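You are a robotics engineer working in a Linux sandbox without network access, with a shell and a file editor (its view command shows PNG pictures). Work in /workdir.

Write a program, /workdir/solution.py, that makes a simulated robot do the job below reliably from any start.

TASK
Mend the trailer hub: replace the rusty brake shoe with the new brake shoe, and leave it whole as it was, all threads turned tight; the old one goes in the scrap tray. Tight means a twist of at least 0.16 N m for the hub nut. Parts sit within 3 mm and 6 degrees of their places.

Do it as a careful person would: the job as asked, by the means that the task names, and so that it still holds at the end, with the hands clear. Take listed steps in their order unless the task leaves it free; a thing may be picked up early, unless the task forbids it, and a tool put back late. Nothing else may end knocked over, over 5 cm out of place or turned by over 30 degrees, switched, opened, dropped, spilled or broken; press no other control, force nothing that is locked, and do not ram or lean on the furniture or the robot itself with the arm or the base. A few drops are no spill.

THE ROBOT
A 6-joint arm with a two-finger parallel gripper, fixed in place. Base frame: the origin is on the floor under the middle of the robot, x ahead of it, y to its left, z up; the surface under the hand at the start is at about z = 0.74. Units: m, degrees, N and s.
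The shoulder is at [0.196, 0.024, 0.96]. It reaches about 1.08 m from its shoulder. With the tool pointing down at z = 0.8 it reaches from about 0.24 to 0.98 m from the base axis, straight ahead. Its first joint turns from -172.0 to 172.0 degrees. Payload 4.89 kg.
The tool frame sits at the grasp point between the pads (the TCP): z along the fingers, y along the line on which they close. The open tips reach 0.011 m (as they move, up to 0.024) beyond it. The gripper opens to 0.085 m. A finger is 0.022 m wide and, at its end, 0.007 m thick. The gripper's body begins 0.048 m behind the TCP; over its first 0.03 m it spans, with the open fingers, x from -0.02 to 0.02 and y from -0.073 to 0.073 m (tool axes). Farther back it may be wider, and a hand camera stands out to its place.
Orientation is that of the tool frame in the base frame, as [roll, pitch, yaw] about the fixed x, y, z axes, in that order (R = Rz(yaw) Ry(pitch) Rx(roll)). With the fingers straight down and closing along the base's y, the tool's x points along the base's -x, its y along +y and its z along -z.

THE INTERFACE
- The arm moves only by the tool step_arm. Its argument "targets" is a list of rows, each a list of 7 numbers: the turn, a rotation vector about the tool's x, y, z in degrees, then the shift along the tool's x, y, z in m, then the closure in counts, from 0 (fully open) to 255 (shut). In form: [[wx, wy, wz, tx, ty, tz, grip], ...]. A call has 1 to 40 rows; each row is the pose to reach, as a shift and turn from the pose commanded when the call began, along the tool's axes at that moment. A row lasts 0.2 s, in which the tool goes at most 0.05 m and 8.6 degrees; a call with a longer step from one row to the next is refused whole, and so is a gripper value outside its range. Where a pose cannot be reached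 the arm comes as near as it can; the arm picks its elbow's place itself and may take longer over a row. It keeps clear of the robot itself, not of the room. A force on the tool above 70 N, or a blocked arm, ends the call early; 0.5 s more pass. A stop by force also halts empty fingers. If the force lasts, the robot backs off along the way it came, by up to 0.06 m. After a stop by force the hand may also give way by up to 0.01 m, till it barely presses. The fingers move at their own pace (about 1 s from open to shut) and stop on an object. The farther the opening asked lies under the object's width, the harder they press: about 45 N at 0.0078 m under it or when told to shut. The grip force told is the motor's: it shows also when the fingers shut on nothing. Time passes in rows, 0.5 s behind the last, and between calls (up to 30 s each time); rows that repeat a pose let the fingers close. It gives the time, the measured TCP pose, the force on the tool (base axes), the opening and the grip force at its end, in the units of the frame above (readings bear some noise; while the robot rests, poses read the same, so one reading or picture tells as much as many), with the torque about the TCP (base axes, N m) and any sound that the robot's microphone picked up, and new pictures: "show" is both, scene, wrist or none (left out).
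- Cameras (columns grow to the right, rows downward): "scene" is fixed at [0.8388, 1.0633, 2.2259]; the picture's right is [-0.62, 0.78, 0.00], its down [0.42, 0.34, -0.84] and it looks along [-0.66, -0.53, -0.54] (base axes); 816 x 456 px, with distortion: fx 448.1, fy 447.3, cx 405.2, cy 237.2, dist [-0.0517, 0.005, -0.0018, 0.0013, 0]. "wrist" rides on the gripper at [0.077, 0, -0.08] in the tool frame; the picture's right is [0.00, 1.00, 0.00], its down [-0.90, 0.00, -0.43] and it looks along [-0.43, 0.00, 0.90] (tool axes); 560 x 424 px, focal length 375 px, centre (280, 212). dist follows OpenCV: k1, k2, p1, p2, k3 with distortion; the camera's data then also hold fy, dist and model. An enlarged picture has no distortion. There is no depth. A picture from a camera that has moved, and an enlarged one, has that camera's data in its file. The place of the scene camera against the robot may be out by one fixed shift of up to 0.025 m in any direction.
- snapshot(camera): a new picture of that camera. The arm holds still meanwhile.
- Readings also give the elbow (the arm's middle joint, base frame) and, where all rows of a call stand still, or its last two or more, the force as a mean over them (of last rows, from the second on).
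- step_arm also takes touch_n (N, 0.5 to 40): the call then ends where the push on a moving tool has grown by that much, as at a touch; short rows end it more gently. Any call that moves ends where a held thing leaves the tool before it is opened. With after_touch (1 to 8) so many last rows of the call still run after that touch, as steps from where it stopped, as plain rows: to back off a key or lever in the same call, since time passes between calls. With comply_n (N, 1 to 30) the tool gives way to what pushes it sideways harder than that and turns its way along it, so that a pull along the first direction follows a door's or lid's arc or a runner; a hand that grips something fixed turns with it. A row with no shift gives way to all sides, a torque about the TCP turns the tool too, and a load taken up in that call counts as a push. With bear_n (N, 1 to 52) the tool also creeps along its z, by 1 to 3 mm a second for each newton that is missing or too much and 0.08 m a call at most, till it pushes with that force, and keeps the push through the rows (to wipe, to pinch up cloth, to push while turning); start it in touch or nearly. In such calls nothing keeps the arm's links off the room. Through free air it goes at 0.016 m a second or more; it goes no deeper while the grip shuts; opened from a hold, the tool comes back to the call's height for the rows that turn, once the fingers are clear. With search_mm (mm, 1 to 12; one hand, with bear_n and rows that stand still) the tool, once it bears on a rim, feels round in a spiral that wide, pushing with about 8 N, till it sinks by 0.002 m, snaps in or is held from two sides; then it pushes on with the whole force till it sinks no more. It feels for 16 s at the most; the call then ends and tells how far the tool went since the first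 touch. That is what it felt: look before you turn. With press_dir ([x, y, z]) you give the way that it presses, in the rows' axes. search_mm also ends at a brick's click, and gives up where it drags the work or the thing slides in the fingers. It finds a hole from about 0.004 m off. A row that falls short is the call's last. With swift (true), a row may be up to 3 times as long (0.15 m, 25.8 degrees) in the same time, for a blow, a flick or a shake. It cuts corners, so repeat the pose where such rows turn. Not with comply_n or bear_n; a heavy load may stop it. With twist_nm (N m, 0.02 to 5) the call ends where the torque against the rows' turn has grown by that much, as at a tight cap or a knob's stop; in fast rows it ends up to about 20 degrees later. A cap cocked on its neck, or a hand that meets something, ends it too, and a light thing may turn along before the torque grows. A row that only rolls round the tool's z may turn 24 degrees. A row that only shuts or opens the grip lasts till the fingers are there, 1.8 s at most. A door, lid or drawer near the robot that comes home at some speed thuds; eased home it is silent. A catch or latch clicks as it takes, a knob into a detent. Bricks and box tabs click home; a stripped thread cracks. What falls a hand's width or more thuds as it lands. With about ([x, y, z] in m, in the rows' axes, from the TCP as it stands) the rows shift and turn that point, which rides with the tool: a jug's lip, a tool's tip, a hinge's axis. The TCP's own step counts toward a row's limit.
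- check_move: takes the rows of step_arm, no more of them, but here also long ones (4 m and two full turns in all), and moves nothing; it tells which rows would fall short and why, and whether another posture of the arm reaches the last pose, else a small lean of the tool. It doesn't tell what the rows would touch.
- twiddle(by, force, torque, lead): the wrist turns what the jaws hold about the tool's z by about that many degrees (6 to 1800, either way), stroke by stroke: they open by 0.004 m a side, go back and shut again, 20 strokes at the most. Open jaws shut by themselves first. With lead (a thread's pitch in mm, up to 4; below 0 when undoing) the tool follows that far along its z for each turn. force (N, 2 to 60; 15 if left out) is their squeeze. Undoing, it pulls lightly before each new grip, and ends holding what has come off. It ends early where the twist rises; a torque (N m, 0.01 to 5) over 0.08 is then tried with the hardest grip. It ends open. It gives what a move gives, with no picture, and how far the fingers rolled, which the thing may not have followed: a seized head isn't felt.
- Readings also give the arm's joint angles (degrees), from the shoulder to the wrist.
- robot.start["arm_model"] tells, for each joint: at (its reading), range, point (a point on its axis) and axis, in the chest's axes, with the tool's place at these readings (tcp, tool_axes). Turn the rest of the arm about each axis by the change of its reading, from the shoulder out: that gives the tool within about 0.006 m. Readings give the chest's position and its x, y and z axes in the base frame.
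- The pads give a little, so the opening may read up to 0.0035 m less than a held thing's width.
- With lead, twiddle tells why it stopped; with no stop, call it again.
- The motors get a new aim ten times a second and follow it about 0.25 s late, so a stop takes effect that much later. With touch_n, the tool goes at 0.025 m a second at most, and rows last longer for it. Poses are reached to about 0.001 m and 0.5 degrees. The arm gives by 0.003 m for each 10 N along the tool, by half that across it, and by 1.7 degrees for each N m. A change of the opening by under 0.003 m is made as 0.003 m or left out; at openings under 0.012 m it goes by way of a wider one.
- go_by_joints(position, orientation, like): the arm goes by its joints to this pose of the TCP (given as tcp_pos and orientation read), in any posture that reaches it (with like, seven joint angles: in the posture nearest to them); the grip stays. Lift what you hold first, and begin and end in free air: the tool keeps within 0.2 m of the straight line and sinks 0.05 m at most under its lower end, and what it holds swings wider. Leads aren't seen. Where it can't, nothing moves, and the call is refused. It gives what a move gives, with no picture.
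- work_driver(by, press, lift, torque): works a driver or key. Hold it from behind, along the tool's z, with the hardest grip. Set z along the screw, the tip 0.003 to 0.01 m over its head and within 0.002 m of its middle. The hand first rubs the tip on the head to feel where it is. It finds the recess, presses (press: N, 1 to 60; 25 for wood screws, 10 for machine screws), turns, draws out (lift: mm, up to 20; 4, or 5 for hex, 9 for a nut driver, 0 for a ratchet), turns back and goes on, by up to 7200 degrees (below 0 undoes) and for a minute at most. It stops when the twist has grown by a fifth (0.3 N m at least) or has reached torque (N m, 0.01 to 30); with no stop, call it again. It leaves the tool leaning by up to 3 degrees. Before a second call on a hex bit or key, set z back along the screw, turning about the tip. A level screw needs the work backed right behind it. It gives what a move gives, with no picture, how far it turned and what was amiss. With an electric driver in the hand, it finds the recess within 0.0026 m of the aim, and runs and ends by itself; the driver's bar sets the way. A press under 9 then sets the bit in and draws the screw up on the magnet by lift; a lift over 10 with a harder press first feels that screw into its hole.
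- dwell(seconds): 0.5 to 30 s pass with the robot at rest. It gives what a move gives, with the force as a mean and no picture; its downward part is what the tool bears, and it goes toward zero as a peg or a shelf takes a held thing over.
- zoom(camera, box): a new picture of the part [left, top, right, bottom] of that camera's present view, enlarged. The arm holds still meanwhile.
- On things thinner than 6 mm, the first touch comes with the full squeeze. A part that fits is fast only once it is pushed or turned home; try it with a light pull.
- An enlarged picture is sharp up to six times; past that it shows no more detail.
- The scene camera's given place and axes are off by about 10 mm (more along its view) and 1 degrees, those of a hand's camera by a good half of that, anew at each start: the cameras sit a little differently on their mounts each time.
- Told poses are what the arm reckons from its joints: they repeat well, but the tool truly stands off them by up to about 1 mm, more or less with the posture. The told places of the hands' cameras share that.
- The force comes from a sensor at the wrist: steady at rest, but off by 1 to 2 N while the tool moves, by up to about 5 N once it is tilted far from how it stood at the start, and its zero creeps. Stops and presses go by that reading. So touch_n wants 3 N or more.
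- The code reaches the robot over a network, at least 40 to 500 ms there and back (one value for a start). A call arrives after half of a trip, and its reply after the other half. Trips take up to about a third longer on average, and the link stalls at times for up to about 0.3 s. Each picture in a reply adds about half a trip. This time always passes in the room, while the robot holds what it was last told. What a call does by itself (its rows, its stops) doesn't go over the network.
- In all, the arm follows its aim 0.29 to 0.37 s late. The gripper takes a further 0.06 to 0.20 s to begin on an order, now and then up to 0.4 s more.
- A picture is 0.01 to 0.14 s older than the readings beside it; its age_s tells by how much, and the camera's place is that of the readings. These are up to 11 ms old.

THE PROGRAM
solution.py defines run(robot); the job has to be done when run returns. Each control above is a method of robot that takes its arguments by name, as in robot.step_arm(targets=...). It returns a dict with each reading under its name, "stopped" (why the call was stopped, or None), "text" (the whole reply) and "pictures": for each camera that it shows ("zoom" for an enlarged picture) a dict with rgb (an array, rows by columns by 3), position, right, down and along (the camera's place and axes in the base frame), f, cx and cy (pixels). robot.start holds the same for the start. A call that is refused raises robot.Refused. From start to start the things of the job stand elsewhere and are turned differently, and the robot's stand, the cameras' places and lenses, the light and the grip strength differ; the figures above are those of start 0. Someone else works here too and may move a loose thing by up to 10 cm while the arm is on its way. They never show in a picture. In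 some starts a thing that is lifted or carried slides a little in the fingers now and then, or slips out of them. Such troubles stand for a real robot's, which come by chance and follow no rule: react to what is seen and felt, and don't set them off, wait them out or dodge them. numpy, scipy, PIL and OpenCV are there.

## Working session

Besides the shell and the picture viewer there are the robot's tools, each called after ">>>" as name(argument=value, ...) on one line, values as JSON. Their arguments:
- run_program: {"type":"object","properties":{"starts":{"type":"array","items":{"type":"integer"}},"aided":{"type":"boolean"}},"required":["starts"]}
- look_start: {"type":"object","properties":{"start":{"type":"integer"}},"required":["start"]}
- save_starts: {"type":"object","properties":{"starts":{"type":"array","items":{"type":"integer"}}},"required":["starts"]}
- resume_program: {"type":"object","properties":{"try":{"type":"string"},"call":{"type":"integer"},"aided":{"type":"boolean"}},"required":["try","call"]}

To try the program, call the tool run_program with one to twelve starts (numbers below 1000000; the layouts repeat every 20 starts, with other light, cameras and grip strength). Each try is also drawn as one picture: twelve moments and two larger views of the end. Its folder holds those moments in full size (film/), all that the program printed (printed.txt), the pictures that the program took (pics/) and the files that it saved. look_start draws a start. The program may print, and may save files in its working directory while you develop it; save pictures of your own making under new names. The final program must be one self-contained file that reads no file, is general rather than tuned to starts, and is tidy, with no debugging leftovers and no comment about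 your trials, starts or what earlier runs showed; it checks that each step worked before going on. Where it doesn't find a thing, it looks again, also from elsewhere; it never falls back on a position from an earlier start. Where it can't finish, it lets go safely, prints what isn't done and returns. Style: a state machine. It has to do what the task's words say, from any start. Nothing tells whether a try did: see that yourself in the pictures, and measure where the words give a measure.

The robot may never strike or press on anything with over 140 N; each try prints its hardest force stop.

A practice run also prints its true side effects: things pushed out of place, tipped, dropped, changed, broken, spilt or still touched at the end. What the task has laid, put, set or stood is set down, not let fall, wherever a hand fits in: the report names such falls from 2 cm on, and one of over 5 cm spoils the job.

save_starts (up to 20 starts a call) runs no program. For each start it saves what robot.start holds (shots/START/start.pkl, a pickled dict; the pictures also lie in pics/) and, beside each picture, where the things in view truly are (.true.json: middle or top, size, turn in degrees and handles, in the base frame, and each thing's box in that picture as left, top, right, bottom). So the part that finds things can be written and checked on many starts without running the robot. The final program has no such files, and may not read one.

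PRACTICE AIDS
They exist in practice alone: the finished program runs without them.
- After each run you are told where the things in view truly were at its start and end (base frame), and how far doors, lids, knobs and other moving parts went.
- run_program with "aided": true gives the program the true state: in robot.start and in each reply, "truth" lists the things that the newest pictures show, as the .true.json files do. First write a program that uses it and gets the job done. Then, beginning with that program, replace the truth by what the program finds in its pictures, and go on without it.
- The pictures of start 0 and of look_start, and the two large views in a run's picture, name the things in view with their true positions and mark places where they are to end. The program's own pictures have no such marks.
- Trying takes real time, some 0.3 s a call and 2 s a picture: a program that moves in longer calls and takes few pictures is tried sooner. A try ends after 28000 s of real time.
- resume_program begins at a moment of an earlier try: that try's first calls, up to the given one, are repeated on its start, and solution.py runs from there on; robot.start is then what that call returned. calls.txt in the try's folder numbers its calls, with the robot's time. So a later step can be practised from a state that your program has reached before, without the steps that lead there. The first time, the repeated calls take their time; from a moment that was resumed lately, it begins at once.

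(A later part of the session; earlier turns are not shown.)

```bash
cd /workdir && cat src/c_parts.py src/d_arm.py
```

```text
# ---------------------------------------------------------------- parts

FULL_OPENING = 0.0853
BOLT_HOLES = spokes(4) * 0.05
ON_SIDE = turn("y", 90)
TILTS = [(lean, 0) for lean in (0, *range(-22, -5, 4), *range(6, 67, 6))]   # lean and roll of the hand


def circles(*rings, arc=(0, 360)):
    """Points on circles about z, each given by its radius and height."""
    return np.array([polar(radius, angle, z) for radius, z in rings for angle in np.linspace(*arc, 25)])


def tip_reach(opening):
    """How far the fingertips stand beyond the TCP at this opening."""
    return 0.024 - 0.935 * (0.05715 - np.sqrt(0.05715 ** 2 - (opening / 2 - 0.005) ** 2))


@dataclass
class Grasp:
    tool: Pose
    width: float
    opening: float
    cost: float = 0.0
    fits: bool = True       # the part can be put on its seat from this grasp
    lifts: bool = True      # it can be lifted, not just drawn aside

    def leaned(self, lean, ground):
        """The same grasp with the hand swung, and moved so that the fingers' lower corners clear the ground."""
        axes = self.tool.axes @ turn("y", lean)
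        tips, slope = self.tool.point(tip_reach(self.width) * UP), abs(axes[2, 0])
        lift = max(0, ground + 0.0015 + 0.011 * slope - tips[2])
        slide = np.clip((lift - 0.0025) / slope, 0, 0.007) * np.sign(lean) * axes[:, 0]
        return pinch(tips + at_height(slide, lift), axes, self.width, self.opening, self.cost + abs(lean) / 10,
                     False, self.lifts)

    def nudged(self, random):
        """The same grasp for a tight place: barely open, and a little shifted and turned."""
        tips = self.tool.point(tip_reach(self.width) * UP + random.uniform([-0.003, 0, -0.001], [0.003, 0, 0]))
        askew = min(0.3, 0.003 / self.width)
        axes = self.tool.axes @ Rotation.from_rotvec(random.uniform(-1, 1, 3) * [askew, 0.25, askew]).as_matrix()
        return pinch(tips, axes, self.width, min(self.opening, self.width + 0.007), self.cost + 2.5, False, self.lifts)


def pinch(point, axes, width, opening, cost=0.0, fits=True, lifts=True):
    """The grasp whose fingertips close on a point."""
    return Grasp(Pose(point - axes[:, 2] * tip_reach(width), axes), width, opening, cost, fits, lifts)


class Part:
    """A round part, with z along its axis. Subclasses hold the measures of each kind."""
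    name = look = side_look = None
    kin = None              # parts of one kin can be mistaken for each other
    home = (0, 0, 0)        # its seat, in the brake's frame
    spot = (0, 0)           # where it waits on the pan, in the hub's frame
    radius = foot = top = 0.0
    hull = None             # points that span it
    width = opening = 0.0   # of the jaws, holding it and on their way in
    squeeze = FULL_OPENING  # how far under its width the jaws are sent
    tip = 0.0               # height of the fingertips over its centre
    waist = 0.0             # where along its axis it is held when it lies on its side
    bulge = 0.0             # by how much it may then be wider
    ahead = 0.0             # how far it sits in front of the TCP
    entry = 0.0             # height over its seat at which it meets its pin
    way_out = None          # the shift from over its seat that takes it low out of the brake
    proud = 0.003           # height over its seat at which it may be let go
    play = 0.002            # how far off its seat it may seem in a picture
    least_match = 0.5       # how much of it must show there
    press = 0.0             # opening of the fingertips that press it home
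    clicks = False          # it is heard to go home
    sways = False           # it may hang askew in the jaws
    sided = False           # its outline tells which face is up
    spin = 0.0              # how far it may seem turned on its seat
    period = 0              # the turn after which it looks the same; 0 if round
    lies = [LEVEL]          # the ways in which it can lie
    tilts = TILTS           # those of the hand that may right it
    leaning = 15            # the spread of its tilt, where it leans on something
    middle = nose = np.zeros(3)     # its middle, and the point to aim with

    def __init__(self):
        self.pose = self.seat = None
        self.hand = self.gaze = self.side = None    # the hand's yaw: at the seat, to look at the seat, where it is now
        self.up = None      # about where its upper face looks, once it has been found upside down
        self.sure = self.seated = self.fast = False     # its pose is no mere guess; it is on its seat; it is home

    def mount(self, frame, facing, gaze):
        """Puts it on its seat in this frame."""
        self.pose = self.seat = upright(frame.point(self.home), frame.yaw)
        self.hand, self.gaze, self.side = gaze if self.ahead else facing, gaze, gaze
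        self.sure = self.seated = self.fast = True
        return self

    def off_seat(self, pose):
        return span(pose.point(self.nose), self.seat.point(self.nose))

    def sits(self, pose):
        """Whether a pose lies over its seat."""
        return self.off_seat(pose) < self.play and (self.period < 180 or abs(wrap(pose.yaw - self.seat.yaw, self.period)) < 4)

    def slant(self, axes):
        """By how many degrees it is off upright."""
        tilt = Pose(np.zeros(3), axes).tilt
        return tilt if self.sided or self.up is not None else min(tilt, 180 - tilt)

    def face_up(self, pose):
        """The same pose with z on its upper face, where the outline leaves that open."""
        if self.sided or pose.axes[:, 2] @ (UP if self.up is None else self.up) >= 0:
            return pose
        return Pose(pose.centre, pose.axes @ turn("x", 180), pose.match, pose.score)

    def depth(self, axes):
        """How far it reaches below its centre."""
        return -(axes[..., 2, :] @ self.hull.T).min(-1)

    def righting(self, hold):
        """The tilts of the hand with the slant that each leaves it at, the best first."""
        slants = [(tilt, self.slant(down(0, *tilt) @ hold.axes)) for tilt in self.tilts]
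        return sorted(slants, key=lambda pair: pair[1] + 0.1 * np.hypot(*pair[0]))

    @property
    def rests(self):
        """Axes and height of the ways in which it can lie."""
        return [(axes, self.depth(axes)) for axes in self.lies]

    def posts_at(self, pose):
        """Its body as discs: x, y, z of the top, and radius."""
        hull = pose.point(self.hull)
        return np.array([[*pose.centre[:2], hull[:, 2].max(), span(hull, pose.centre).max()]])

    def look_at(self, axes):
        return self.look if self.side_look is None or abs(axes[2, 2]) > 0.6 else self.side_look

    def look_held(self, hold):
        return self.look

    def anchor(self, pose):
        return pose.point(self.look_at(pose.axes).anchor)

    def note_face(self, view, pose):
        """Notes whether it lies upside down, if a picture can tell."""

    def find_seat(self, view):
        """Corrects its seat from a picture, if the seat can shift."""

    def fit(self, views, pose, *spreads, **options):
        return fit(views, self.look_at(pose.axes), pose, *spreads, **options)

    def grasps(self, pose):
        axis = pose.axes[:, 2]
        if abs(axis[2]) < 0.7:
            return [pinch(pose.point(self.waist * UP) - 0.004 * UP, down(heading(axis) + half),
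                          self.width + self.bulge, 2 * self.radius + 0.014, fits=False) for half in (0, 180)]
        first = pose.yaw + 90 if self.period else self.hand
        return [pinch(pose.centre + self.tip * UP - polar(self.ahead, yaw), down(yaw), self.width, self.opening,
                      8 * abs(polar(1, yaw + 90) @ axis), self.slant(pose.axes) < 5)
                for yaw in first + np.arange(0, 360, self.period or 15)]


class Shaped(Part):
    """A part that takes more than one disc to describe."""
    posts = None

    def posts_at(self, pose):
        radii = self.posts[:, 3]
        return np.c_[pose.point(self.posts[:, :3]) + np.outer(radii * np.sin(np.radians(pose.tilt)), UP), radii]


class DustCap(Part):
    name = "dust cap"
    home, spot = (0, 0, 0.1245), (-0.245, 0.115)
    radius, foot, top = 0.032, 0.0235, 0.0235
    width, opening, tip, waist = 0.05, 0.07, 0.005, 0.012
    entry, proud, press, clicks, sided = 0.042, 0.004, 0.02, True, True
    hull = circles((0.025, 0.0235), (0.032, -0.0025), (0.032, -0.0235))
    lies = [turn("y", tilt) for tilt in (0, 90, 106, 180)]
    look = Look("light", np.vstack([ring(0.0237, 0.023, 40)] + [
        edges(spokes(24) * radius - 0.0015 * UP, way * spokes(24), UP, spokes(24)) for radius, way in ((0.0311, 1), (0.0246, -1))
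    ]), 0.023 * UP, blob=0.02, grain=0.003, draws=30)
    side_look = replace(look, outline=np.vstack([
        edges(spokes(48) * radius + z * UP, way * UP, spokes(48, 30, 390), spokes(48, -30, 330))
        for radius, z, way in ((0.0318, -0.0232, -1), (0.0318, -0.003, 1), (0.0248, 0.022, 1))]))
    mouth_look = Look("light", moved(np.vstack([ring(0.032, 0.0235, 40), ring(0.0302, 0.0235, 40, hole=True)]), turn("x", 180)),
                      (0.031, 0, -0.0235), blob=0.002, draws=150)

    def look_at(self, axes):
        return self.mouth_look if axes[2, 2] < -0.6 else super().look_at(axes)

    def grasps(self, pose):
        if pose.tilt < 135:
            return super().grasps(pose)
        return [pinch(pose.point(-0.006 * UP), down(yaw), 2 * self.radius, 0.08, 8 * abs(polar(1, yaw + 90) @ pose.axes[:, 2]), False)
                for yaw in range(0, 360, 15)]


class Nut(Part):
    name, kin = "hub nut", "brass"
    home, spot = (0, 0, 0.132), (-0.033, 0.142)
    radius, foot, top, period = 0.0175, 0.008, 0.008, 60
    width, opening, tip, bulge = 0.03, 0.046, -0.005, 0.0023
    entry, proud, spin, least_match = 0.019, 0.009, 20, 0.75
    pitch, torque = 0.0015, 0.35
    hull, lies = circles((0.0173, 0.008), (0.0173, -0.008), arc=(30, 390))[np.arange(50) % 25 % 4 == 0], [LEVEL, ON_SIDE]
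    look = Look("brass", both_faces(hexagon(0.03, 0.008), ring(0.0104, 0.008, 24, hole=True)), 0.008 * UP, draws=30)
    side_look = Look("brass", np.vstack([both_faces(hexagon(0.03, 0.008, True)), cylinder(0.0172, 0.016, 6, 6, False)]), draws=30)


class Washer(Part):
    name = "thrust washer"
    home, spot = (0, 0, 0.121), (0.033, 0.142)
    radius, foot, top = 0.019, 0.003, 0.003
    width, opening, tip = 0.038, 0.052, -0.002
    entry, hull = 0.025, circles((0.019, 0.003), (0.019, -0.003))
    look = Look("copper", both_faces(ring(0.0185, 0.003, 32), ring(0.0106, 0.003, 24, hole=True)))


class Bearing(Part):
    name = "small bearing"
    home, spot = (0, 0, 0.1105), (-0.16, 0.138)
    radius, foot, top = 0.0235, 0.0075, 0.0075
    width, opening, tip = 0.047, 0.06, -0.0005
    entry, proud, press = 0.04, 0.005, 0.029
    hull, lies = circles((0.0235, 0.0075), (0.0235, -0.0075)), [LEVEL, ON_SIDE]
    look = Look("blue", both_faces(ring(0.0198, 0.0065, 32), ring(0.0169, 0.0065, 32, hole=True)),
                0.0065 * UP, grain=0.0015, draws=30)


class Drum(Shaped):
    """Its centre lies in the face that has the bolt holes."""
    name = "brake drum"
    home, spot = (0, 0, 0.0825), (-0.26, -0.045)
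    radius, foot, top, period = 0.086, 0.0505, 0.0265, 90
    width, opening, tip = 0.066, FULL_OPENING, 0.0005
    entry, proud, play, spin, sided = 0.115, 0.004, 0.0025, 2, True
    hull = circles((0.086, 0), (0.086, -0.0505))
    posts = np.array([[0, 0, 0, 0.086], [0, 0, 0.0265, 0.034]])
    look = Look("light", np.vstack([ring(0.0639, 0, 48)] + [ring(0.0056, 0, 8, hole=True, centre=at) for at in BOLT_HOLES]),
                (0.05, 0, 0), blob=0.015, grain=0.004, draws=60)

    def grasps(self, pose):
        return [pinch(pose.point(self.tip * UP), pose.axes @ down(yaw), self.width, self.opening)
                for yaw in range(0, 360, 90)]


class Hub(Part):
    """The hub as a whole: the drum's bright face with the dust cap over it."""
    radius, hull, leaning = Drum.radius, circles((Drum.radius, -Drum.home[2])), 0
    look = Look("light", np.vstack([ring(0.0639, 0, 48), ring(0.0237, 0.065, 24)]), 0.065 * UP, blob=0.015, grain=0.004)


class SteadyCap(Part):
    name, kin = "steady cap", "cap"
    home, spot = (0.06, 0, 0.067), (-0.147, 0.06)
    radius, foot, top = 0.008, 0.005, 0.005
    width, opening, tip, ahead = 0.016, 0.03, -0.0035, 0.003
    entry, proud, press, clicks = 0.01, 0.008, 0.008, True
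    hull, lies = circles((0.008, 0.005), (0.008, -0.005)), [LEVEL, ON_SIDE]
    look = Look("green", np.vstack([cylinder(0.0079, 0.0098, 24, 2), both_faces(ring(0.0027, 0.005, 6, hole=True))]), blob=0.005)

    def note_face(self, view, pose):
        """Its hole is countersunk on the underside, which shows as a shaded ring."""
        if abs(pose.axes[2, 2]) > 0.96:
            rings = pose.centre + self.top * UP + [spokes(24) * radius for radius in (0.0032, 0.0055)]
            inner, outer = np.median(view.sample("light", rings), axis=1)
            self.up = -UP if inner < 0.72 * outer else None


class SteadySpring(Part):
    name, kin = "steady spring", "brass"
    home, spot = (0.06, 0, 0.0545), (-0.133, 0.015)
    radius, foot, top = 0.0063, 0.0065, 0.0065
    width, opening, tip, ahead = 0.0125, 0.021, -0.0035, 0.003
    entry, play, squeeze = 0.024, 0.003, 0.0045
    hull, lies = circles((0.0063, 0.0065), (0.0063, -0.0065)), [LEVEL, ON_SIDE]
    look = Look("gold", cylinder(0.0053, 0.0119, 24, 3), blob=0.005, grain=0.0015)


class ReturnSpring(Shaped):
    """A coil along x, with a wire at each end that hooks down into a shoe."""
    name, kin = "return spring", "red"
    radius, foot, top, girth, period = 0.045, 0.0165, 0.0055, 0.0055, 180
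    width, opening, tip, squeeze = 0.046, 0.056, -0.002, 0.008
    entry, proud, play, spin, sways, sided = 0.011, 0.004, 0.004, 1.5, True, True
    nose = -0.015 * UP
    hull = np.vstack([circles((girth, 0.023), (girth, -0.023)) @ ON_SIDE.T, [[x, 0, -0.0165] for x in (-0.044, 0.044)]])
    rests = [(turn("x", roll), height) for roll, height in ((0, girth), (22, 0.0155), (72, girth), (112, girth), (155, girth))]
    posts = np.array([[x, 0, 0.0055, 0.006] for x in np.linspace(-0.018, 0.018, 5)]
                     + [[side * x, 0, -0.0035, 0.003] for side in (-1, 1) for x in (0.028, 0.035, 0.042)])
    look = Look("red", np.vstack([moved(cylinder(0.0049, 0.043, 12, 8), ON_SIDE)] + [piece for side in (-1, 1) for piece in (
        moved(cylinder(0.001, 0.018, 8, 4, ends=False), ON_SIDE, [side * 0.0325, 0, -0.0045]),
        moved(cylinder(0.001, 0.012, 8, 4, ends=False), LEVEL, [side * 0.0433, 0, -0.0105]),
        edges(np.array([[side * 0.0433, 0, -0.0165]] * 2), -UP, [0, 1, 0], [0, -1, 0], True))]), blob=0.006, draws=60)

    def __init__(self, side):
        super().__init__()
        self.home, self.spot = (0, side * 0.0413, 0.0535), (side * 0.077, 0.077)
        self.way_out = np.array([side * 0.1, side * 0.02, 0.028])

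    def look_held(self, hold):
        """The hooks, which stand out beside the fingers."""
< truncated lines 302-325 >
...  grasps += [pinch(pose.point([x, 0, -0.011]) + polar(ahead, yaw, z), down(yaw), 0.0024, 0.013, 3 + 150 * z, False)
                           for ahead, z, yaw in product((-0.007, 0.007), (-0.004, 0), pose.yaw + np.arange(0, 360, 45))]
            elif pose.tilt > 60:
                grasps += [pinch(pose.point([x, 0, -0.018]) - 0.005 * UP, down(pose.yaw + yaw), 0.0024, 0.013, 8, False, False)
                           for yaw in (-90, 90)]
        return grasps


ARC = spokes(30, -67, 67)


def shoe_band(radius, half, angle):
    """The borders of a shoe's rim, seen from within or without."""
    end = np.array([polar(radius + 0.001, angle, z) for z in np.linspace(-0.015, 0.015, 10)])
    return both_faces(edges(ARC * radius + half * UP, UP, UP, -UP, True), edges(end, polar(1, angle), UP, -UP, True))


def shoe_ends(radii, angle, z):
    return np.vstack([edges(np.array([polar(radius, side * angle, z) for radius in radii]),
                            polar(1, side * (angle + 90)), UP) for side in (-1, 1)])


class Shoe(Shaped):
    """Its centre is that of its arc, and x points to the hole for the steady pin."""
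    name, kin = "new brake shoe", "shoe"
    home, spot = (0, 0, 0.0465), (0.23, 0.04)
    radius, foot, top, period = 0.078, 0.0165, 0.0165, 360
    width, opening, tip = 0.0067, 0.018, 0.004
    entry, proud, play, spin, sways = 0.033, 0.005, 0.004, 1, True
    way_out = np.array([0.085, 0, 0.012])
    hull = circles((0.078, 0.0165), (0.078, -0.0165), (0.05, 0), arc=(-69, 69))
    lies, tilts = [LEVEL, ON_SIDE, turn("y", -65)], TILTS + [(0, -44), (0, 44)]
    middle, nose = np.array([[0.0485, 0, 0], [0.06, 0, 0]])
    sides = (20, 32, 13, -20, 56, -56)  # where along the rim to hold it, the best first
    posts = np.array([[*polar(0.0745, angle, z), 0.005] for angle in range(-66, 67, 6) for z in (-0.0165, 0.0165)]
                     + [[*polar(0.061, angle, 0.0015), 0.011] for angle in range(-60, 61, 12)])
    look = Look("light", both_faces(ring(0.0737, 0.0165, 40, (-67, 67), hole=True),
                                    shoe_ends(np.linspace(0.0745, 0.0772, 4), 68.2, 0.0165),
                                    edges(ARC * 0.078 + 0.0165 * UP, ARC, UP, -ARC)), (0.076, 0, 0.0165), blob=0.002, draws=150)
    side_look = Look("dark", shoe_band(0.0725, 0.0165, 70), (0.0725, 0, 0), blob=0.01, grain=0.003, draws=90)
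    lining_look = Look("speckle", shoe_band(0.078, 0.0175, 68), (0.078, 0, 0), blob=0.01, grain=0.004, draws=120)

    def look_at(self, axes):
        """Its face if it lies flat, else its lining or its hollow side, whichever is up."""
        if abs(axes[2, 2]) > 0.7:
            return self.look
        return self.lining_look if axes[2, 0] > 0 else self.side_look

    def look_held(self, hold):
        """The lining and the holes in front of the fingers; the backing plate shines through the holes."""
        way = spokes(12)
        holes = [edges(polar(0.06, angle) + 0.0032 * way + 0.0015 * face, way, face, -way, True)
                 for angle in (-43.5, 0, 43.5) for face in (UP, -UP)]
        outline = np.vstack([ring(0.0737, 0.0165, 40, (-50, 50), hole=True), *holes])
        return Look("light", outline[hold.point(outline[:, :3])[:, 0] > 0.015])

    def grasps(self, pose):
        """Through the rim; where it stands on edge, across the rim's width, at a place that is off the ground."""
        if abs(pose.axes[2, 2]) < 0.7:
            ground = pose.centre[2] - self.depth(pose.axes)
            places = [(angle, pose.point(polar(0.0745, angle)) - 0.007 * UP) for angle in range(-54, 55, 9)]
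            return [pinch(place, astride(way * pose.axes[:, 2]), 2 * self.foot, 0.047, abs(angle) / 30, False)
                    for (angle, place), way in product(places, (-1, 1)) if place[2] > ground + 0.013]
        grasps = []
        for (rank, side), way in product(enumerate(self.sides), (-1, 1)):
            yaw = way * (side - 90)
            usual = abs(wrap(self.seat.yaw + yaw - self.hand)) < 90
            grasps.append(pinch(pose.point(polar(0.0742, way * side, self.tip)), pose.axes @ down(yaw), self.width,
                                self.opening, 0.4 * rank + 2 * (not usual), usual and 0 < side < 40))
        return grasps


class RustyShoe(Shoe):
    name = "rusty brake shoe"
    sides = (-20, -32, 20, -56, 56)
    look = Look("rust", both_faces(ring(0.0737, 0.0165, 30, (-70, 70)), ring(0.05, 0.0015, 24, (-70, 70), hole=True),
                                   shoe_ends(np.linspace(0.052, 0.068, 5), 70, 0.0015)),
                (0.061, 0, 0.0015), blob=0.01, grain=0.003, draws=150)
    side_look = replace(Shoe.side_look, colour="rust", draws=150)


def box_outline(half, count):
    """The silhouette of a box's upper and lower edges."""
    return both_faces(*(edges(way * half @ way * way + np.outer(np.linspace(-0.8, 0.8, count), np.cross(UP, way) * half)
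                              + half[2] * UP, way, UP, way, True) for way in spokes(4, -45, 315)))


class Tray(Shaped):
    name, kin = "scrap tray", "red"
    half = np.array([0.065, 0.095, 0.015])
    radius, foot, top, period = 0.115, 0.015, 0.015, 180
    leaning, hull = 0, half * [[1, 1, -1]]
    spot, floor = (0.3, 0.1), 0.004
    look = Look("red", box_outline(half, 12), blob=0.04, grain=0.005)
    posts = np.array([[x, y, 0.015, 0.004] if abs(x) > 0.06 or abs(y) > 0.09 else [x, y, -0.011, 0.008]
                      for x in np.linspace(-0.063, 0.063, 11) for y in np.linspace(-0.093, 0.093, 15)])


class Block(Shaped):
    """The adjuster or the expander, between the ends of the shoes."""
    kin, home = "brass", (0, 0.061, 0.063)
    posts = np.array([[x, 0, 0, 0.009] for x in (-0.007, 0.007)])


# ---------------------------------------------------------------- the arm

GIVE = 0.0003   # metres by which the arm yields along the tool, for each newton


class Arm:
    """Moves the tool in the base frame. aim is the pose last commanded, which rows are counted from."""

    def __init__(self, robot):
        self.robot = robot
        self.now = robot.start
        self.aim = self.pose
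        self.gap = FULL_OPENING
        self.least_width = None
        self.sounds = ""
        model = robot.start["arm_model"]
        self.base = np.array(model["point"][0]) + robot.start["chest position"]
        self.side_step = abs((np.array(model["tcp"]) - model["point"][0]) @ model["axis"][1])
        self.roll_limit = model["range"][6][1] - 2

    @property
    def pose(self):
        return Pose(np.array(self.now["tcp_pos"], float),
                    Rotation.from_euler("xyz", self.now["orientation"], degrees=True).as_matrix())

    @property
    def force(self):
        return np.array(self.now["force"], float)

    @property
    def opening(self):
        return self.now["grip_width"]

    @property
    def roll(self):
        return self.now["joint angles"][6]

    @property
    def holding(self):
        return self.least_width is not None

    def posture(self, tool):
        """The angles of the first and the last joint, with the fingers down."""
        swing = heading(tool.centre - self.base) - np.degrees(np.arcsin(min(1, self.side_step / span(tool.centre, self.base))))
        return swing, wrap(swing + 180 - yaw_of(tool.axes))

    def can_roll(self, tool):
        return abs(self.posture(tool)[1]) < self.roll_limit

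    def path(self, places, axes, pace):
        """Poses along a polyline. The tool turns on the level stretches, the way that the wrist's range allows."""
        line = np.vstack([self.aim.centre, *places])
        swing, roll = self.posture(Pose(line[-1], axes))
        rough = wrap(swing - self.now["joint angles"][0]) - (roll - self.roll)
        spin = rough + wrap(yaw_of(axes) - yaw_of(self.aim.axes) - rough)
        rest = Rotation.from_matrix(self.aim.axes.T @ turn("z", -spin) @ axes).as_rotvec()
        angle = abs(spin) + np.degrees(np.linalg.norm(rest))
        weights = span(line[1:], line[:-1]) + 1e-9
        weights[1:-1] += 1e-3
        shares = np.r_[0, np.cumsum(weights)] / weights.sum()
        poses = []
        for start, end, before, after in zip(line, line[1:], shares, shares[1:]):
            count = int(np.ceil(max(np.linalg.norm(end - start) / pace, angle * (after - before) / 8, 1e-6)))
            for step in np.arange(1, count + 1) / count:
                share = before + (after - before) * step
                poses.append(Pose(start + (end - start) * step,
                                  turn("z", spin * share) @ self.aim.axes @ Rotation.from_rotvec(rest * share).as_matrix()))
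        return poses

    def row(self, pose, gap):
        local = self.aim.relate(pose)
        closure = int(np.clip(round(255 * (1 - gap / FULL_OPENING)), 0, 255))
        return [*map(float, Rotation.from_matrix(local.axes).as_rotvec(degrees=True)), *map(float, local.centre), closure]

    def take(self, reply):
        self.now = reply
        self.sounds += "".join(line for line in reply["text"].split("\n") if line.startswith("heard"))

    def check_hold(self):
        if self.holding and self.opening < self.least_width:
            self.least_width = None
            raise Trouble("it has left the fingers")

    def send(self, steps, **options):
        """Runs steps of (pose, opening); tells whether a touch ended them."""
        resumed = 0
        while steps:
            batch, start = steps[:40], self.aim
            self.take(self.robot.step_arm(targets=[self.row(*step) for step in batch], **options))
            stopped = self.now["stopped"] or ("out of reach" if "out of reach" in self.now["text"] else "")
            self.aim, self.gap = batch[-1]
            if not stopped:
                self.follow_reading()
                self.check_hold()
                steps = steps[40:]
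                continue
            if "as much as was asked" in stopped:
                way = batch[-1][0].centre - batch[0][0].centre
                self.aim = self.aim.shifted((self.pose.centre - self.aim.centre) @ way / (way @ way) * way)
                self.check_hold()
                return True
            self.aim = self.pose
            self.check_hold()
            resumed += 1
            if "left the tool" not in stopped or resumed > 3:
                raise Trouble(f"the arm was stopped: {stopped}")
            lengths = [np.linalg.norm(np.divide(self.row(*step)[:6], [8] * 3 + [0.03] * 3)) for step in batch]
            steps = steps[int(np.argmin(lengths)):]
        return False

    def follow_reading(self):
        """Keeps the aim from drifting away from the readings, while nothing bears on the tool."""
        if np.linalg.norm(self.force) < 3:
            miss = self.aim.relate(self.pose)
            twist = np.clip(Rotation.from_matrix(miss.axes).as_rotvec(), -0.01, 0.01)
            shift = miss.centre - 0.85 * np.clip(miss.centre, -0.0012, 0.0012)
            self.aim = self.aim.carry(Pose(shift, Rotation.from_rotvec(0.15 * twist).as_matrix()))

    def go(self, places, axes=None, pace=0.03, gap=None):
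        """Goes through free air. A new opening is taken at the first place, or before setting out to a single one."""
        gap = self.gap if gap is None else gap
        poses = self.path(places, self.aim.axes if axes is None else axes, pace)
        if len(places) > 1:
            first = int(np.argmin([np.linalg.norm(pose.centre - places[0]) for pose in poses]))
        else:
            first, poses = 0, [self.aim] * (gap != self.gap) + poses
        self.send([(pose, self.gap if k < first else gap) for k, pose in enumerate(poses)])

    def rise(self, height, pace=0.02):
        self.go([self.aim.centre + height * UP], pace=pace)

    def ease(self):
        """Draws in an arm that has come to its full stretch."""
        if self.now["joint angles"][3] < 15:
            self.go([self.aim.centre + polar(0.06, heading(self.base - self.aim.centre), 0.02)], pace=0.02)

    def feel(self, place, force=4.0, way=UP):
        """Lines up over place by the reading and goes down to it, against way; tells whether it met something."""
        miss = place - self.pose.centre
        depth = max(-miss @ way, 0.001)
        start = self.aim.shifted(miss - miss @ way * way)
        count = int(np.clip(np.ceil(depth / 0.004), 2, 39))
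        return self.send([(start.shifted(-depth * k / count * way), self.gap) for k in range(count + 1)], touch_n=force)

    def push(self, depth):
        """Aims this much lower, slowly, and stays there."""
        poses = self.path([self.aim.centre - depth * UP], self.aim.axes, 0.0025)
        self.send([(pose, self.gap) for pose in poses + poses[-1:]])

    def close(self, width, squeeze):
        """Closes on a thing of this width, and from then on watches that it stays."""
        gap = max(0.0, width - squeeze)
        self.send([(self.aim, gap)])
        if abs(self.opening - width) > min(0.003, 0.4 * width):
            raise Trouble("the fingers have not closed on it")
        self.least_width = max(0.8 * self.opening, gap + 0.0015)

    def release(self, gap, back):
        """Opens, and draws back along the fingers."""
        self.least_width = None
        self.send([(pose, gap) for pose in [self.aim] + self.path([self.aim.point(-back * UP)], self.aim.axes, 0.02)])

    def spin(self, angle, lift=0.0, gap=None):
        """Sets the opening and rolls the tool, anticlockwise from above."""
        count = max(1, int(np.ceil(abs(angle) / 20)))
        self.send([(Pose(self.aim.centre + lift * UP * k / count, self.aim.axes @ turn("z", -angle * k / count)),
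                    self.gap if gap is None else gap) for k in range(count + 1)])

    def screw(self, pitch, torque):
        """Runs a right-hand thread down and ends open; tells whether the twist rose to the torque."""
        self.least_width = None
        for _ in range(4):
            self.take(self.robot.twiddle(by=1800, force=20, lead=1000 * pitch, torque=torque))
            self.aim, self.gap = self.pose, self.opening
            if self.now["stopped"]:
                return "rose to the torque" in self.now["stopped"]
        return False

    def reaches(self, tool):
        """Whether the tool can come down to a pose, from higher up the more it leans."""
        height = 0.06 + 0.25 * np.hypot(*tool.axes[:2, 2])
        return self.can_roll(tool) and self.can_go([tool.centre + height * UP, tool.centre], tool.axes)

    def can_go(self, places, axes):
        poses = self.path(places, axes, 0.05)
        rows = [self.row(pose, self.gap) for pose in poses[::-int(np.ceil(len(poses) / 40))][::-1]]
        for before, row in zip(rows, rows[1:]):
            if np.linalg.norm(np.subtract(row[:3], before[:3])) > 180:      # the turn has passed half a circle
                row[:3] = map(float, np.multiply(row[:3], 1 - 360 / np.linalg.norm(row[:3])))
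        return "every row is in reach" in self.robot.check_move(targets=rows)["text"]
```

```bash
cd /workdir && cat src/e_bench.py
```

```text
# ---------------------------------------------------------------- the bench

# Whatever stands in the way is a set of posts: x, y, z of the top, and radius.

PLATE, BACKING, WEB = 0.012, 0.03, 0.048    # levels over the pan
PAN_MIDDLE, PAN_HALF = np.array([0, 0.02]), np.array([0.42, 0.17])
STAND = np.array([[0, 0, 0.143, 0.0125], [0, 0, 0.103, 0.0165], [0, 0, 0.053, 0.026], [0, 0, BACKING, 0.09],
                  [0.06, 0, 0.072, 0.002], [-0.06, 0, 0.072, 0.002]]
                 + [[x, y, PLATE, 0.018] for x, y in product(np.linspace(-0.078, 0.078, 7), repeat=2)]
                 + [[x, y, top, 0.03] for x in np.arange(-0.3, 0.31, 0.04) for y, top in ((-0.225, 0.12), (-0.27, 0.26))]
                 + [[*(PAN_MIDDLE + (PAN_HALF + 0.005) * place), 0.008, 0.012]
                    for place in product(np.linspace(-1, 1, 51), np.linspace(-1, 1, 21)) if np.abs(place).max() == 1])
CAMERA = np.array([0.077, 0, -0.08])
MARGIN = 0.018


def hand_slabs(opening):
    """Fingertips, knuckles, body, camera and wrist, as the ranges of x and y at some z of the tool."""
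    half = opening / 2
    return [((-0.011, 0.011), (side * half, side * (half + reach)), z) for side in (-1, 1)
            for reach, z in ((0.007, tip_reach(opening)), (0.009, 0.006), (0.014, -0.012), (0.03, -0.03))] + [
        ((-0.02, 0.02), (-0.073, 0.073), -0.048), ((0.05, 0.1), (-0.035, 0.035), -0.06),
        ((-0.04, 0.04), (-0.04, 0.04), -0.08), ((-0.05, 0.05), (-0.05, 0.05), -0.14),
        ((-0.06, 0.06), (-0.06, 0.06), -0.2), ((-0.06, 0.06), (-0.06, 0.06), -0.3)]


@lru_cache
def hand_points(opening):
    return np.array([[x, y, z] for xs, ys, z in hand_slabs(opening)
                     for x in np.linspace(*xs, 5) for y in np.linspace(*ys, 2 + int(abs(ys[1] - ys[0]) / 0.012))])


def hand_room(tool, opening, posts):
    """The least distance between the hand and the posts."""
    points = tool.point(hand_points(opening))
    return np.maximum(cdist(points[:, :2], posts[:, :2]) - posts[:, 3], points[:, 2:] - posts[:, 2]).min()


def floor_room(posts, others):
    """The least level distance between two sets of posts."""
    return (span(posts[:, None], others) - posts[:, 3:] - others[:, 3]).min(initial=np.inf)


def arch(points):
    """The corners of the upper hull of points in a row."""
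    excess = points[:, 2] - np.linspace(points[0, 2], points[-1, 2], len(points))
    peak = excess.argmax()
    return [points[0], points[-1]] if excess[peak] < 0.002 else arch(points[:peak + 1])[:-1] + arch(points[peak:])


class Bench:
    """What stands where. The hub's frame lies on the pan, with y towards the robot."""

    def __init__(self, hub, things, drum):
        self.hub, self.things, self.drum = hub, things, drum
        self.level = hub.centre[2]
        self.stand = np.c_[hub.point(STAND[:, :3]), STAND[:, 3]]

    def others(self, part):
        return [thing for thing in self.things if thing is not part and thing.pose is not None]

    def posts(self, without=None):
        return np.vstack([self.stand] + [thing.posts_at(thing.pose) for thing in self.others(without)])

    def route(self, start, end, opening, part=None, hold=None):
        """Places between two tool poses, that take the hand and its load over everything however it turns."""
        discs = [(np.hypot(max(map(abs, xs)), max(map(abs, ys))), z) for xs, ys, z in hand_slabs(opening)]
        lowest = 0.09
        if hold is not None:
            depth = hold.centre[2] + part.depth(down(0) @ hold.axes) + 0.004
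            discs.append((span(hold.point(part.hull), np.zeros(3)).max(), depth))
            lowest = 0.04 + depth
        lowest += 0.15 * max(np.hypot(*pose.axes[:2, 2]) for pose in (start, end))
        radii, depths = np.transpose(discs)
        posts = self.posts(part if hold is not None else None)
        line = np.linspace(start.centre, end.centre, 2 + int(span(start.centre, end.centre) / 0.01))
        near = (span(line[:, None], posts[:, :3]) - posts[:, 3])[..., None] < radii + MARGIN
        needed = np.where(near, posts[:, 2:3] + depths + MARGIN, self.level + lowest).max((1, 2))
        line[:, 2] = np.maximum(line[:, 2], np.maximum(needed, self.level + lowest))
        return arch(line) + [end.centre]

    def round_hub(self, start, end):
        """Places in front of the brake, on the way from one side of it to the other."""
        first, last = (wrap(heading(self.hub.local(place)) - 90) for place in (start, end))
        bearings = [bearing for bearing in (-30, 30) if min(first, last) < bearing < max(first, last)]
        return [self.hub.point(polar(0.165, 90 + bearing, 0.12)) for bearing in sorted(bearings, reverse=first > last)]

    def over(self, tool):
        """The same pose, raised till the open hand is clear."""
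        posts = self.posts()
        while hand_room(tool, FULL_OPENING, posts) < 0.01:
            tool = tool.shifted(0.005 * UP)
        return tool

    def hidden(self, part, tool):
        """The share of a part that other things hide from the hand's camera."""
        posts = self.posts(part)
        sights = np.linspace(part.pose.point(part.hull[::3]), tool.point(CAMERA), 30)[1:, :, None]
        return ((span(sights, posts[:, :3]) < posts[:, 3]) & (sights[..., 2] < posts[:, 2])).any((0, 2)).mean()

    def ledges(self, part):
        """The levels on which a part may lie, each with a test for the points that belong to it."""
        def within(centre, inner, outer):
            return lambda points: (inner < span(points, centre)) & (span(points, centre) < outer)

        def off_hub(points):
            return abs(self.hub.local(points)[..., :2]).max(-1)

        hub, drum = self.hub.centre, self.drum
        ledges = {self.level: lambda points: off_hub(points) > 0.095}
        if part.seat is not None:
            ledges[self.level + PLATE] = lambda points: off_hub(points) < 0.1
            if part is drum or not drum.seated:
                ledges.update({self.level + BACKING: within(hub, 0, 0.095), self.level + WEB: within(hub, 0, 0.08)})
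            if part is not drum:
                ledges[drum.pose.centre[2]] = within(drum.pose.centre, 0.036, drum.radius)
        return ledges

    def search(self, view, part, mirages):
        """Poses of a part in a picture, leaving out its kin, covered places and those where it proved not to be."""
        ledges = self.ledges(part)
        for share in (0.2, 0.6, 1.0) if part.seat is not None else ():     # caught on its pin
            level = part.seat.centre[2] - part.foot + share * part.entry
            ledges[level] = lambda points: span(points, part.anchor(part.seat)) < 0.015
        decoys = np.vstack([np.zeros((0, 4)), *mirages] + [thing.posts_at(thing.pose) for thing in self.others(part)
                                                           if part.kin and thing.kin == part.kin])
        covers = [self.hub.point(BACKING * UP)] + [self.drum.pose.centre] * (part is not self.drum)

        def unclaimed(points):
            free, rays = np.full(len(points), True), (points - view.position) / (view.position[2] - points[:, 2:])

            def passing(place):
                return span(view.position + rays * (view.position[2] - place[2]), place[:3])

            for decoy in decoys:
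                free &= passing(decoy) > decoy[3] + 0.004
            for cover in covers:
                free &= (passing(cover) > 0.083) | (points[:, 2] > cover[2] - 0.005)
            return free

        def possible(points, level):
            u, v, _ = self.hub.local(points).T
            return ledges[level](points) & (abs(u) < 0.55) & (v > -0.18) & (v < 0.35) & unclaimed(points)

        return [pose for pose in search(view, part, list(ledges), possible)
                if unclaimed(pose.point(part.look_at(pose.axes).outline[:, :3])).mean() > 0.4]

    def rest_near(self, part, pose):
        """The way of lying flat on a ledge that comes nearest to a pose."""
        pose = part.face_up(pose)
        axes, height = max(part.rests, key=lambda rest: rest[0][2] @ pose.axes[2])
        levels = [level for level, holds in self.ledges(part).items() if holds(part.anchor(pose))]
        level = min(levels or [self.level], key=lambda level: abs(level + height - pose.centre[2]))
        change = pose.axes @ axes.T
        yaw = heading([change[0, 0] + change[1, 1], change[1, 0] - change[0, 1]])
        return Pose(at_height(pose.centre, level + height), turn("z", yaw) @ axes)

    def kept_free(self, part):
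        """The places on the pan that big parts will need."""
        return np.array([[*self.hub.point([*thing.spot, 0]), thing.radius] for thing in self.others(part)
                         if thing.seated and isinstance(thing, (Drum, ReturnSpring))]).reshape(-1, 4)

    def is_aside(self, part):
        """Whether a part lies low, off the brake and in nothing's way."""
        posts = part.posts_at(part.pose)
        taken = np.vstack([[*self.hub.centre, 0.092], self.kept_free(part)]
                          + [thing.posts_at(thing.pose) for thing in self.others(part)])
        low = part.pose.centre[2] < self.level + PLATE + part.depth(part.pose.axes) + 0.003
        return low and floor_room(posts, taken) > 0.006

    def berths(self, part, hold, opening):
        """Tool poses that set the held part down as upright as can be, the best first."""
        posts, spot = self.posts(part), self.hub.point([*part.spot, 0])
        taken = np.vstack([posts, self.kept_free(part)])
        tilts = part.righting(hold)

        def lowered(place, yaw, tilt, depth=None):
            axes = down(yaw, *tilt)
            pose = Pose(np.zeros(3), axes).carry(hold)
            shift = place - at_height(pose.point(part.middle), pose.centre[2])
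            return Pose(shift + (depth or part.depth(pose.axes)) * UP, axes)

        if isinstance(part, ReturnSpring):      # across a corner of the plate, where its hooks hang free
            twist = Pose(np.zeros(3), down(0)).carry(hold).yaw
            corners = sorted((self.hub.point(polar(0.109, angle, PLATE)) for angle in range(45, 360, 90)),
                             key=lambda corner: span(corner, spot))
            loose = np.vstack([thing.posts_at(thing.pose) for thing in self.others(part)])
            for (tilt, slant), corner, askew, half in product(tilts, corners, (0, 14, -14), (0, 180)):
                outward = heading(corner - self.hub.centre)
                tool = lowered(corner, outward + wrap(90 - twist, 180) + half + askew, tilt, part.girth)
                if (slant < 40 and floor_room(part.posts_at(tool.carry(hold)), loose) > 0.006
                        and hand_room(tool.shifted(0.008 * UP), opening, posts) > 0.004):
                    yield tool
        grid = self.hub.point([[u, v, 0] for u in np.arange(-0.38, 0.39, 0.02) for v in np.arange(-0.12, 0.17, 0.02)])
        places = sorted((place for place in [spot, *grid] if floor_room(np.r_[place, 0][None], taken) > 0.018),
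                        key=lambda place: span(place, spot))
        for tilt, room in product(dict.fromkeys((tilts[0][0], (0, 0))), (0.015, 0.004)):
            yaws = [part.hand + k for k in (0, 30, -30, 60, -60, 90, -90, 180)]
            if np.hypot(*tilt) > 25:        # the arm then slants along the pan or towards the robot
                yaws = [self.hub.yaw + k + 90 * (tilt[1] != 0) for k in (0, 180)]
            for place, yaw in product(places, yaws):
                tool = lowered(place, yaw, tilt)
                footprint = part.posts_at(tool.carry(hold))
                inside = (abs(self.hub.local(footprint[:, :3])[:, :2] - PAN_MIDDLE) + footprint[:, 3:] < PAN_HALF - 0.015).all()
                if inside and floor_room(footprint, taken) > room and hand_room(tool, opening, posts) > 0.008:
                    yield tool
```

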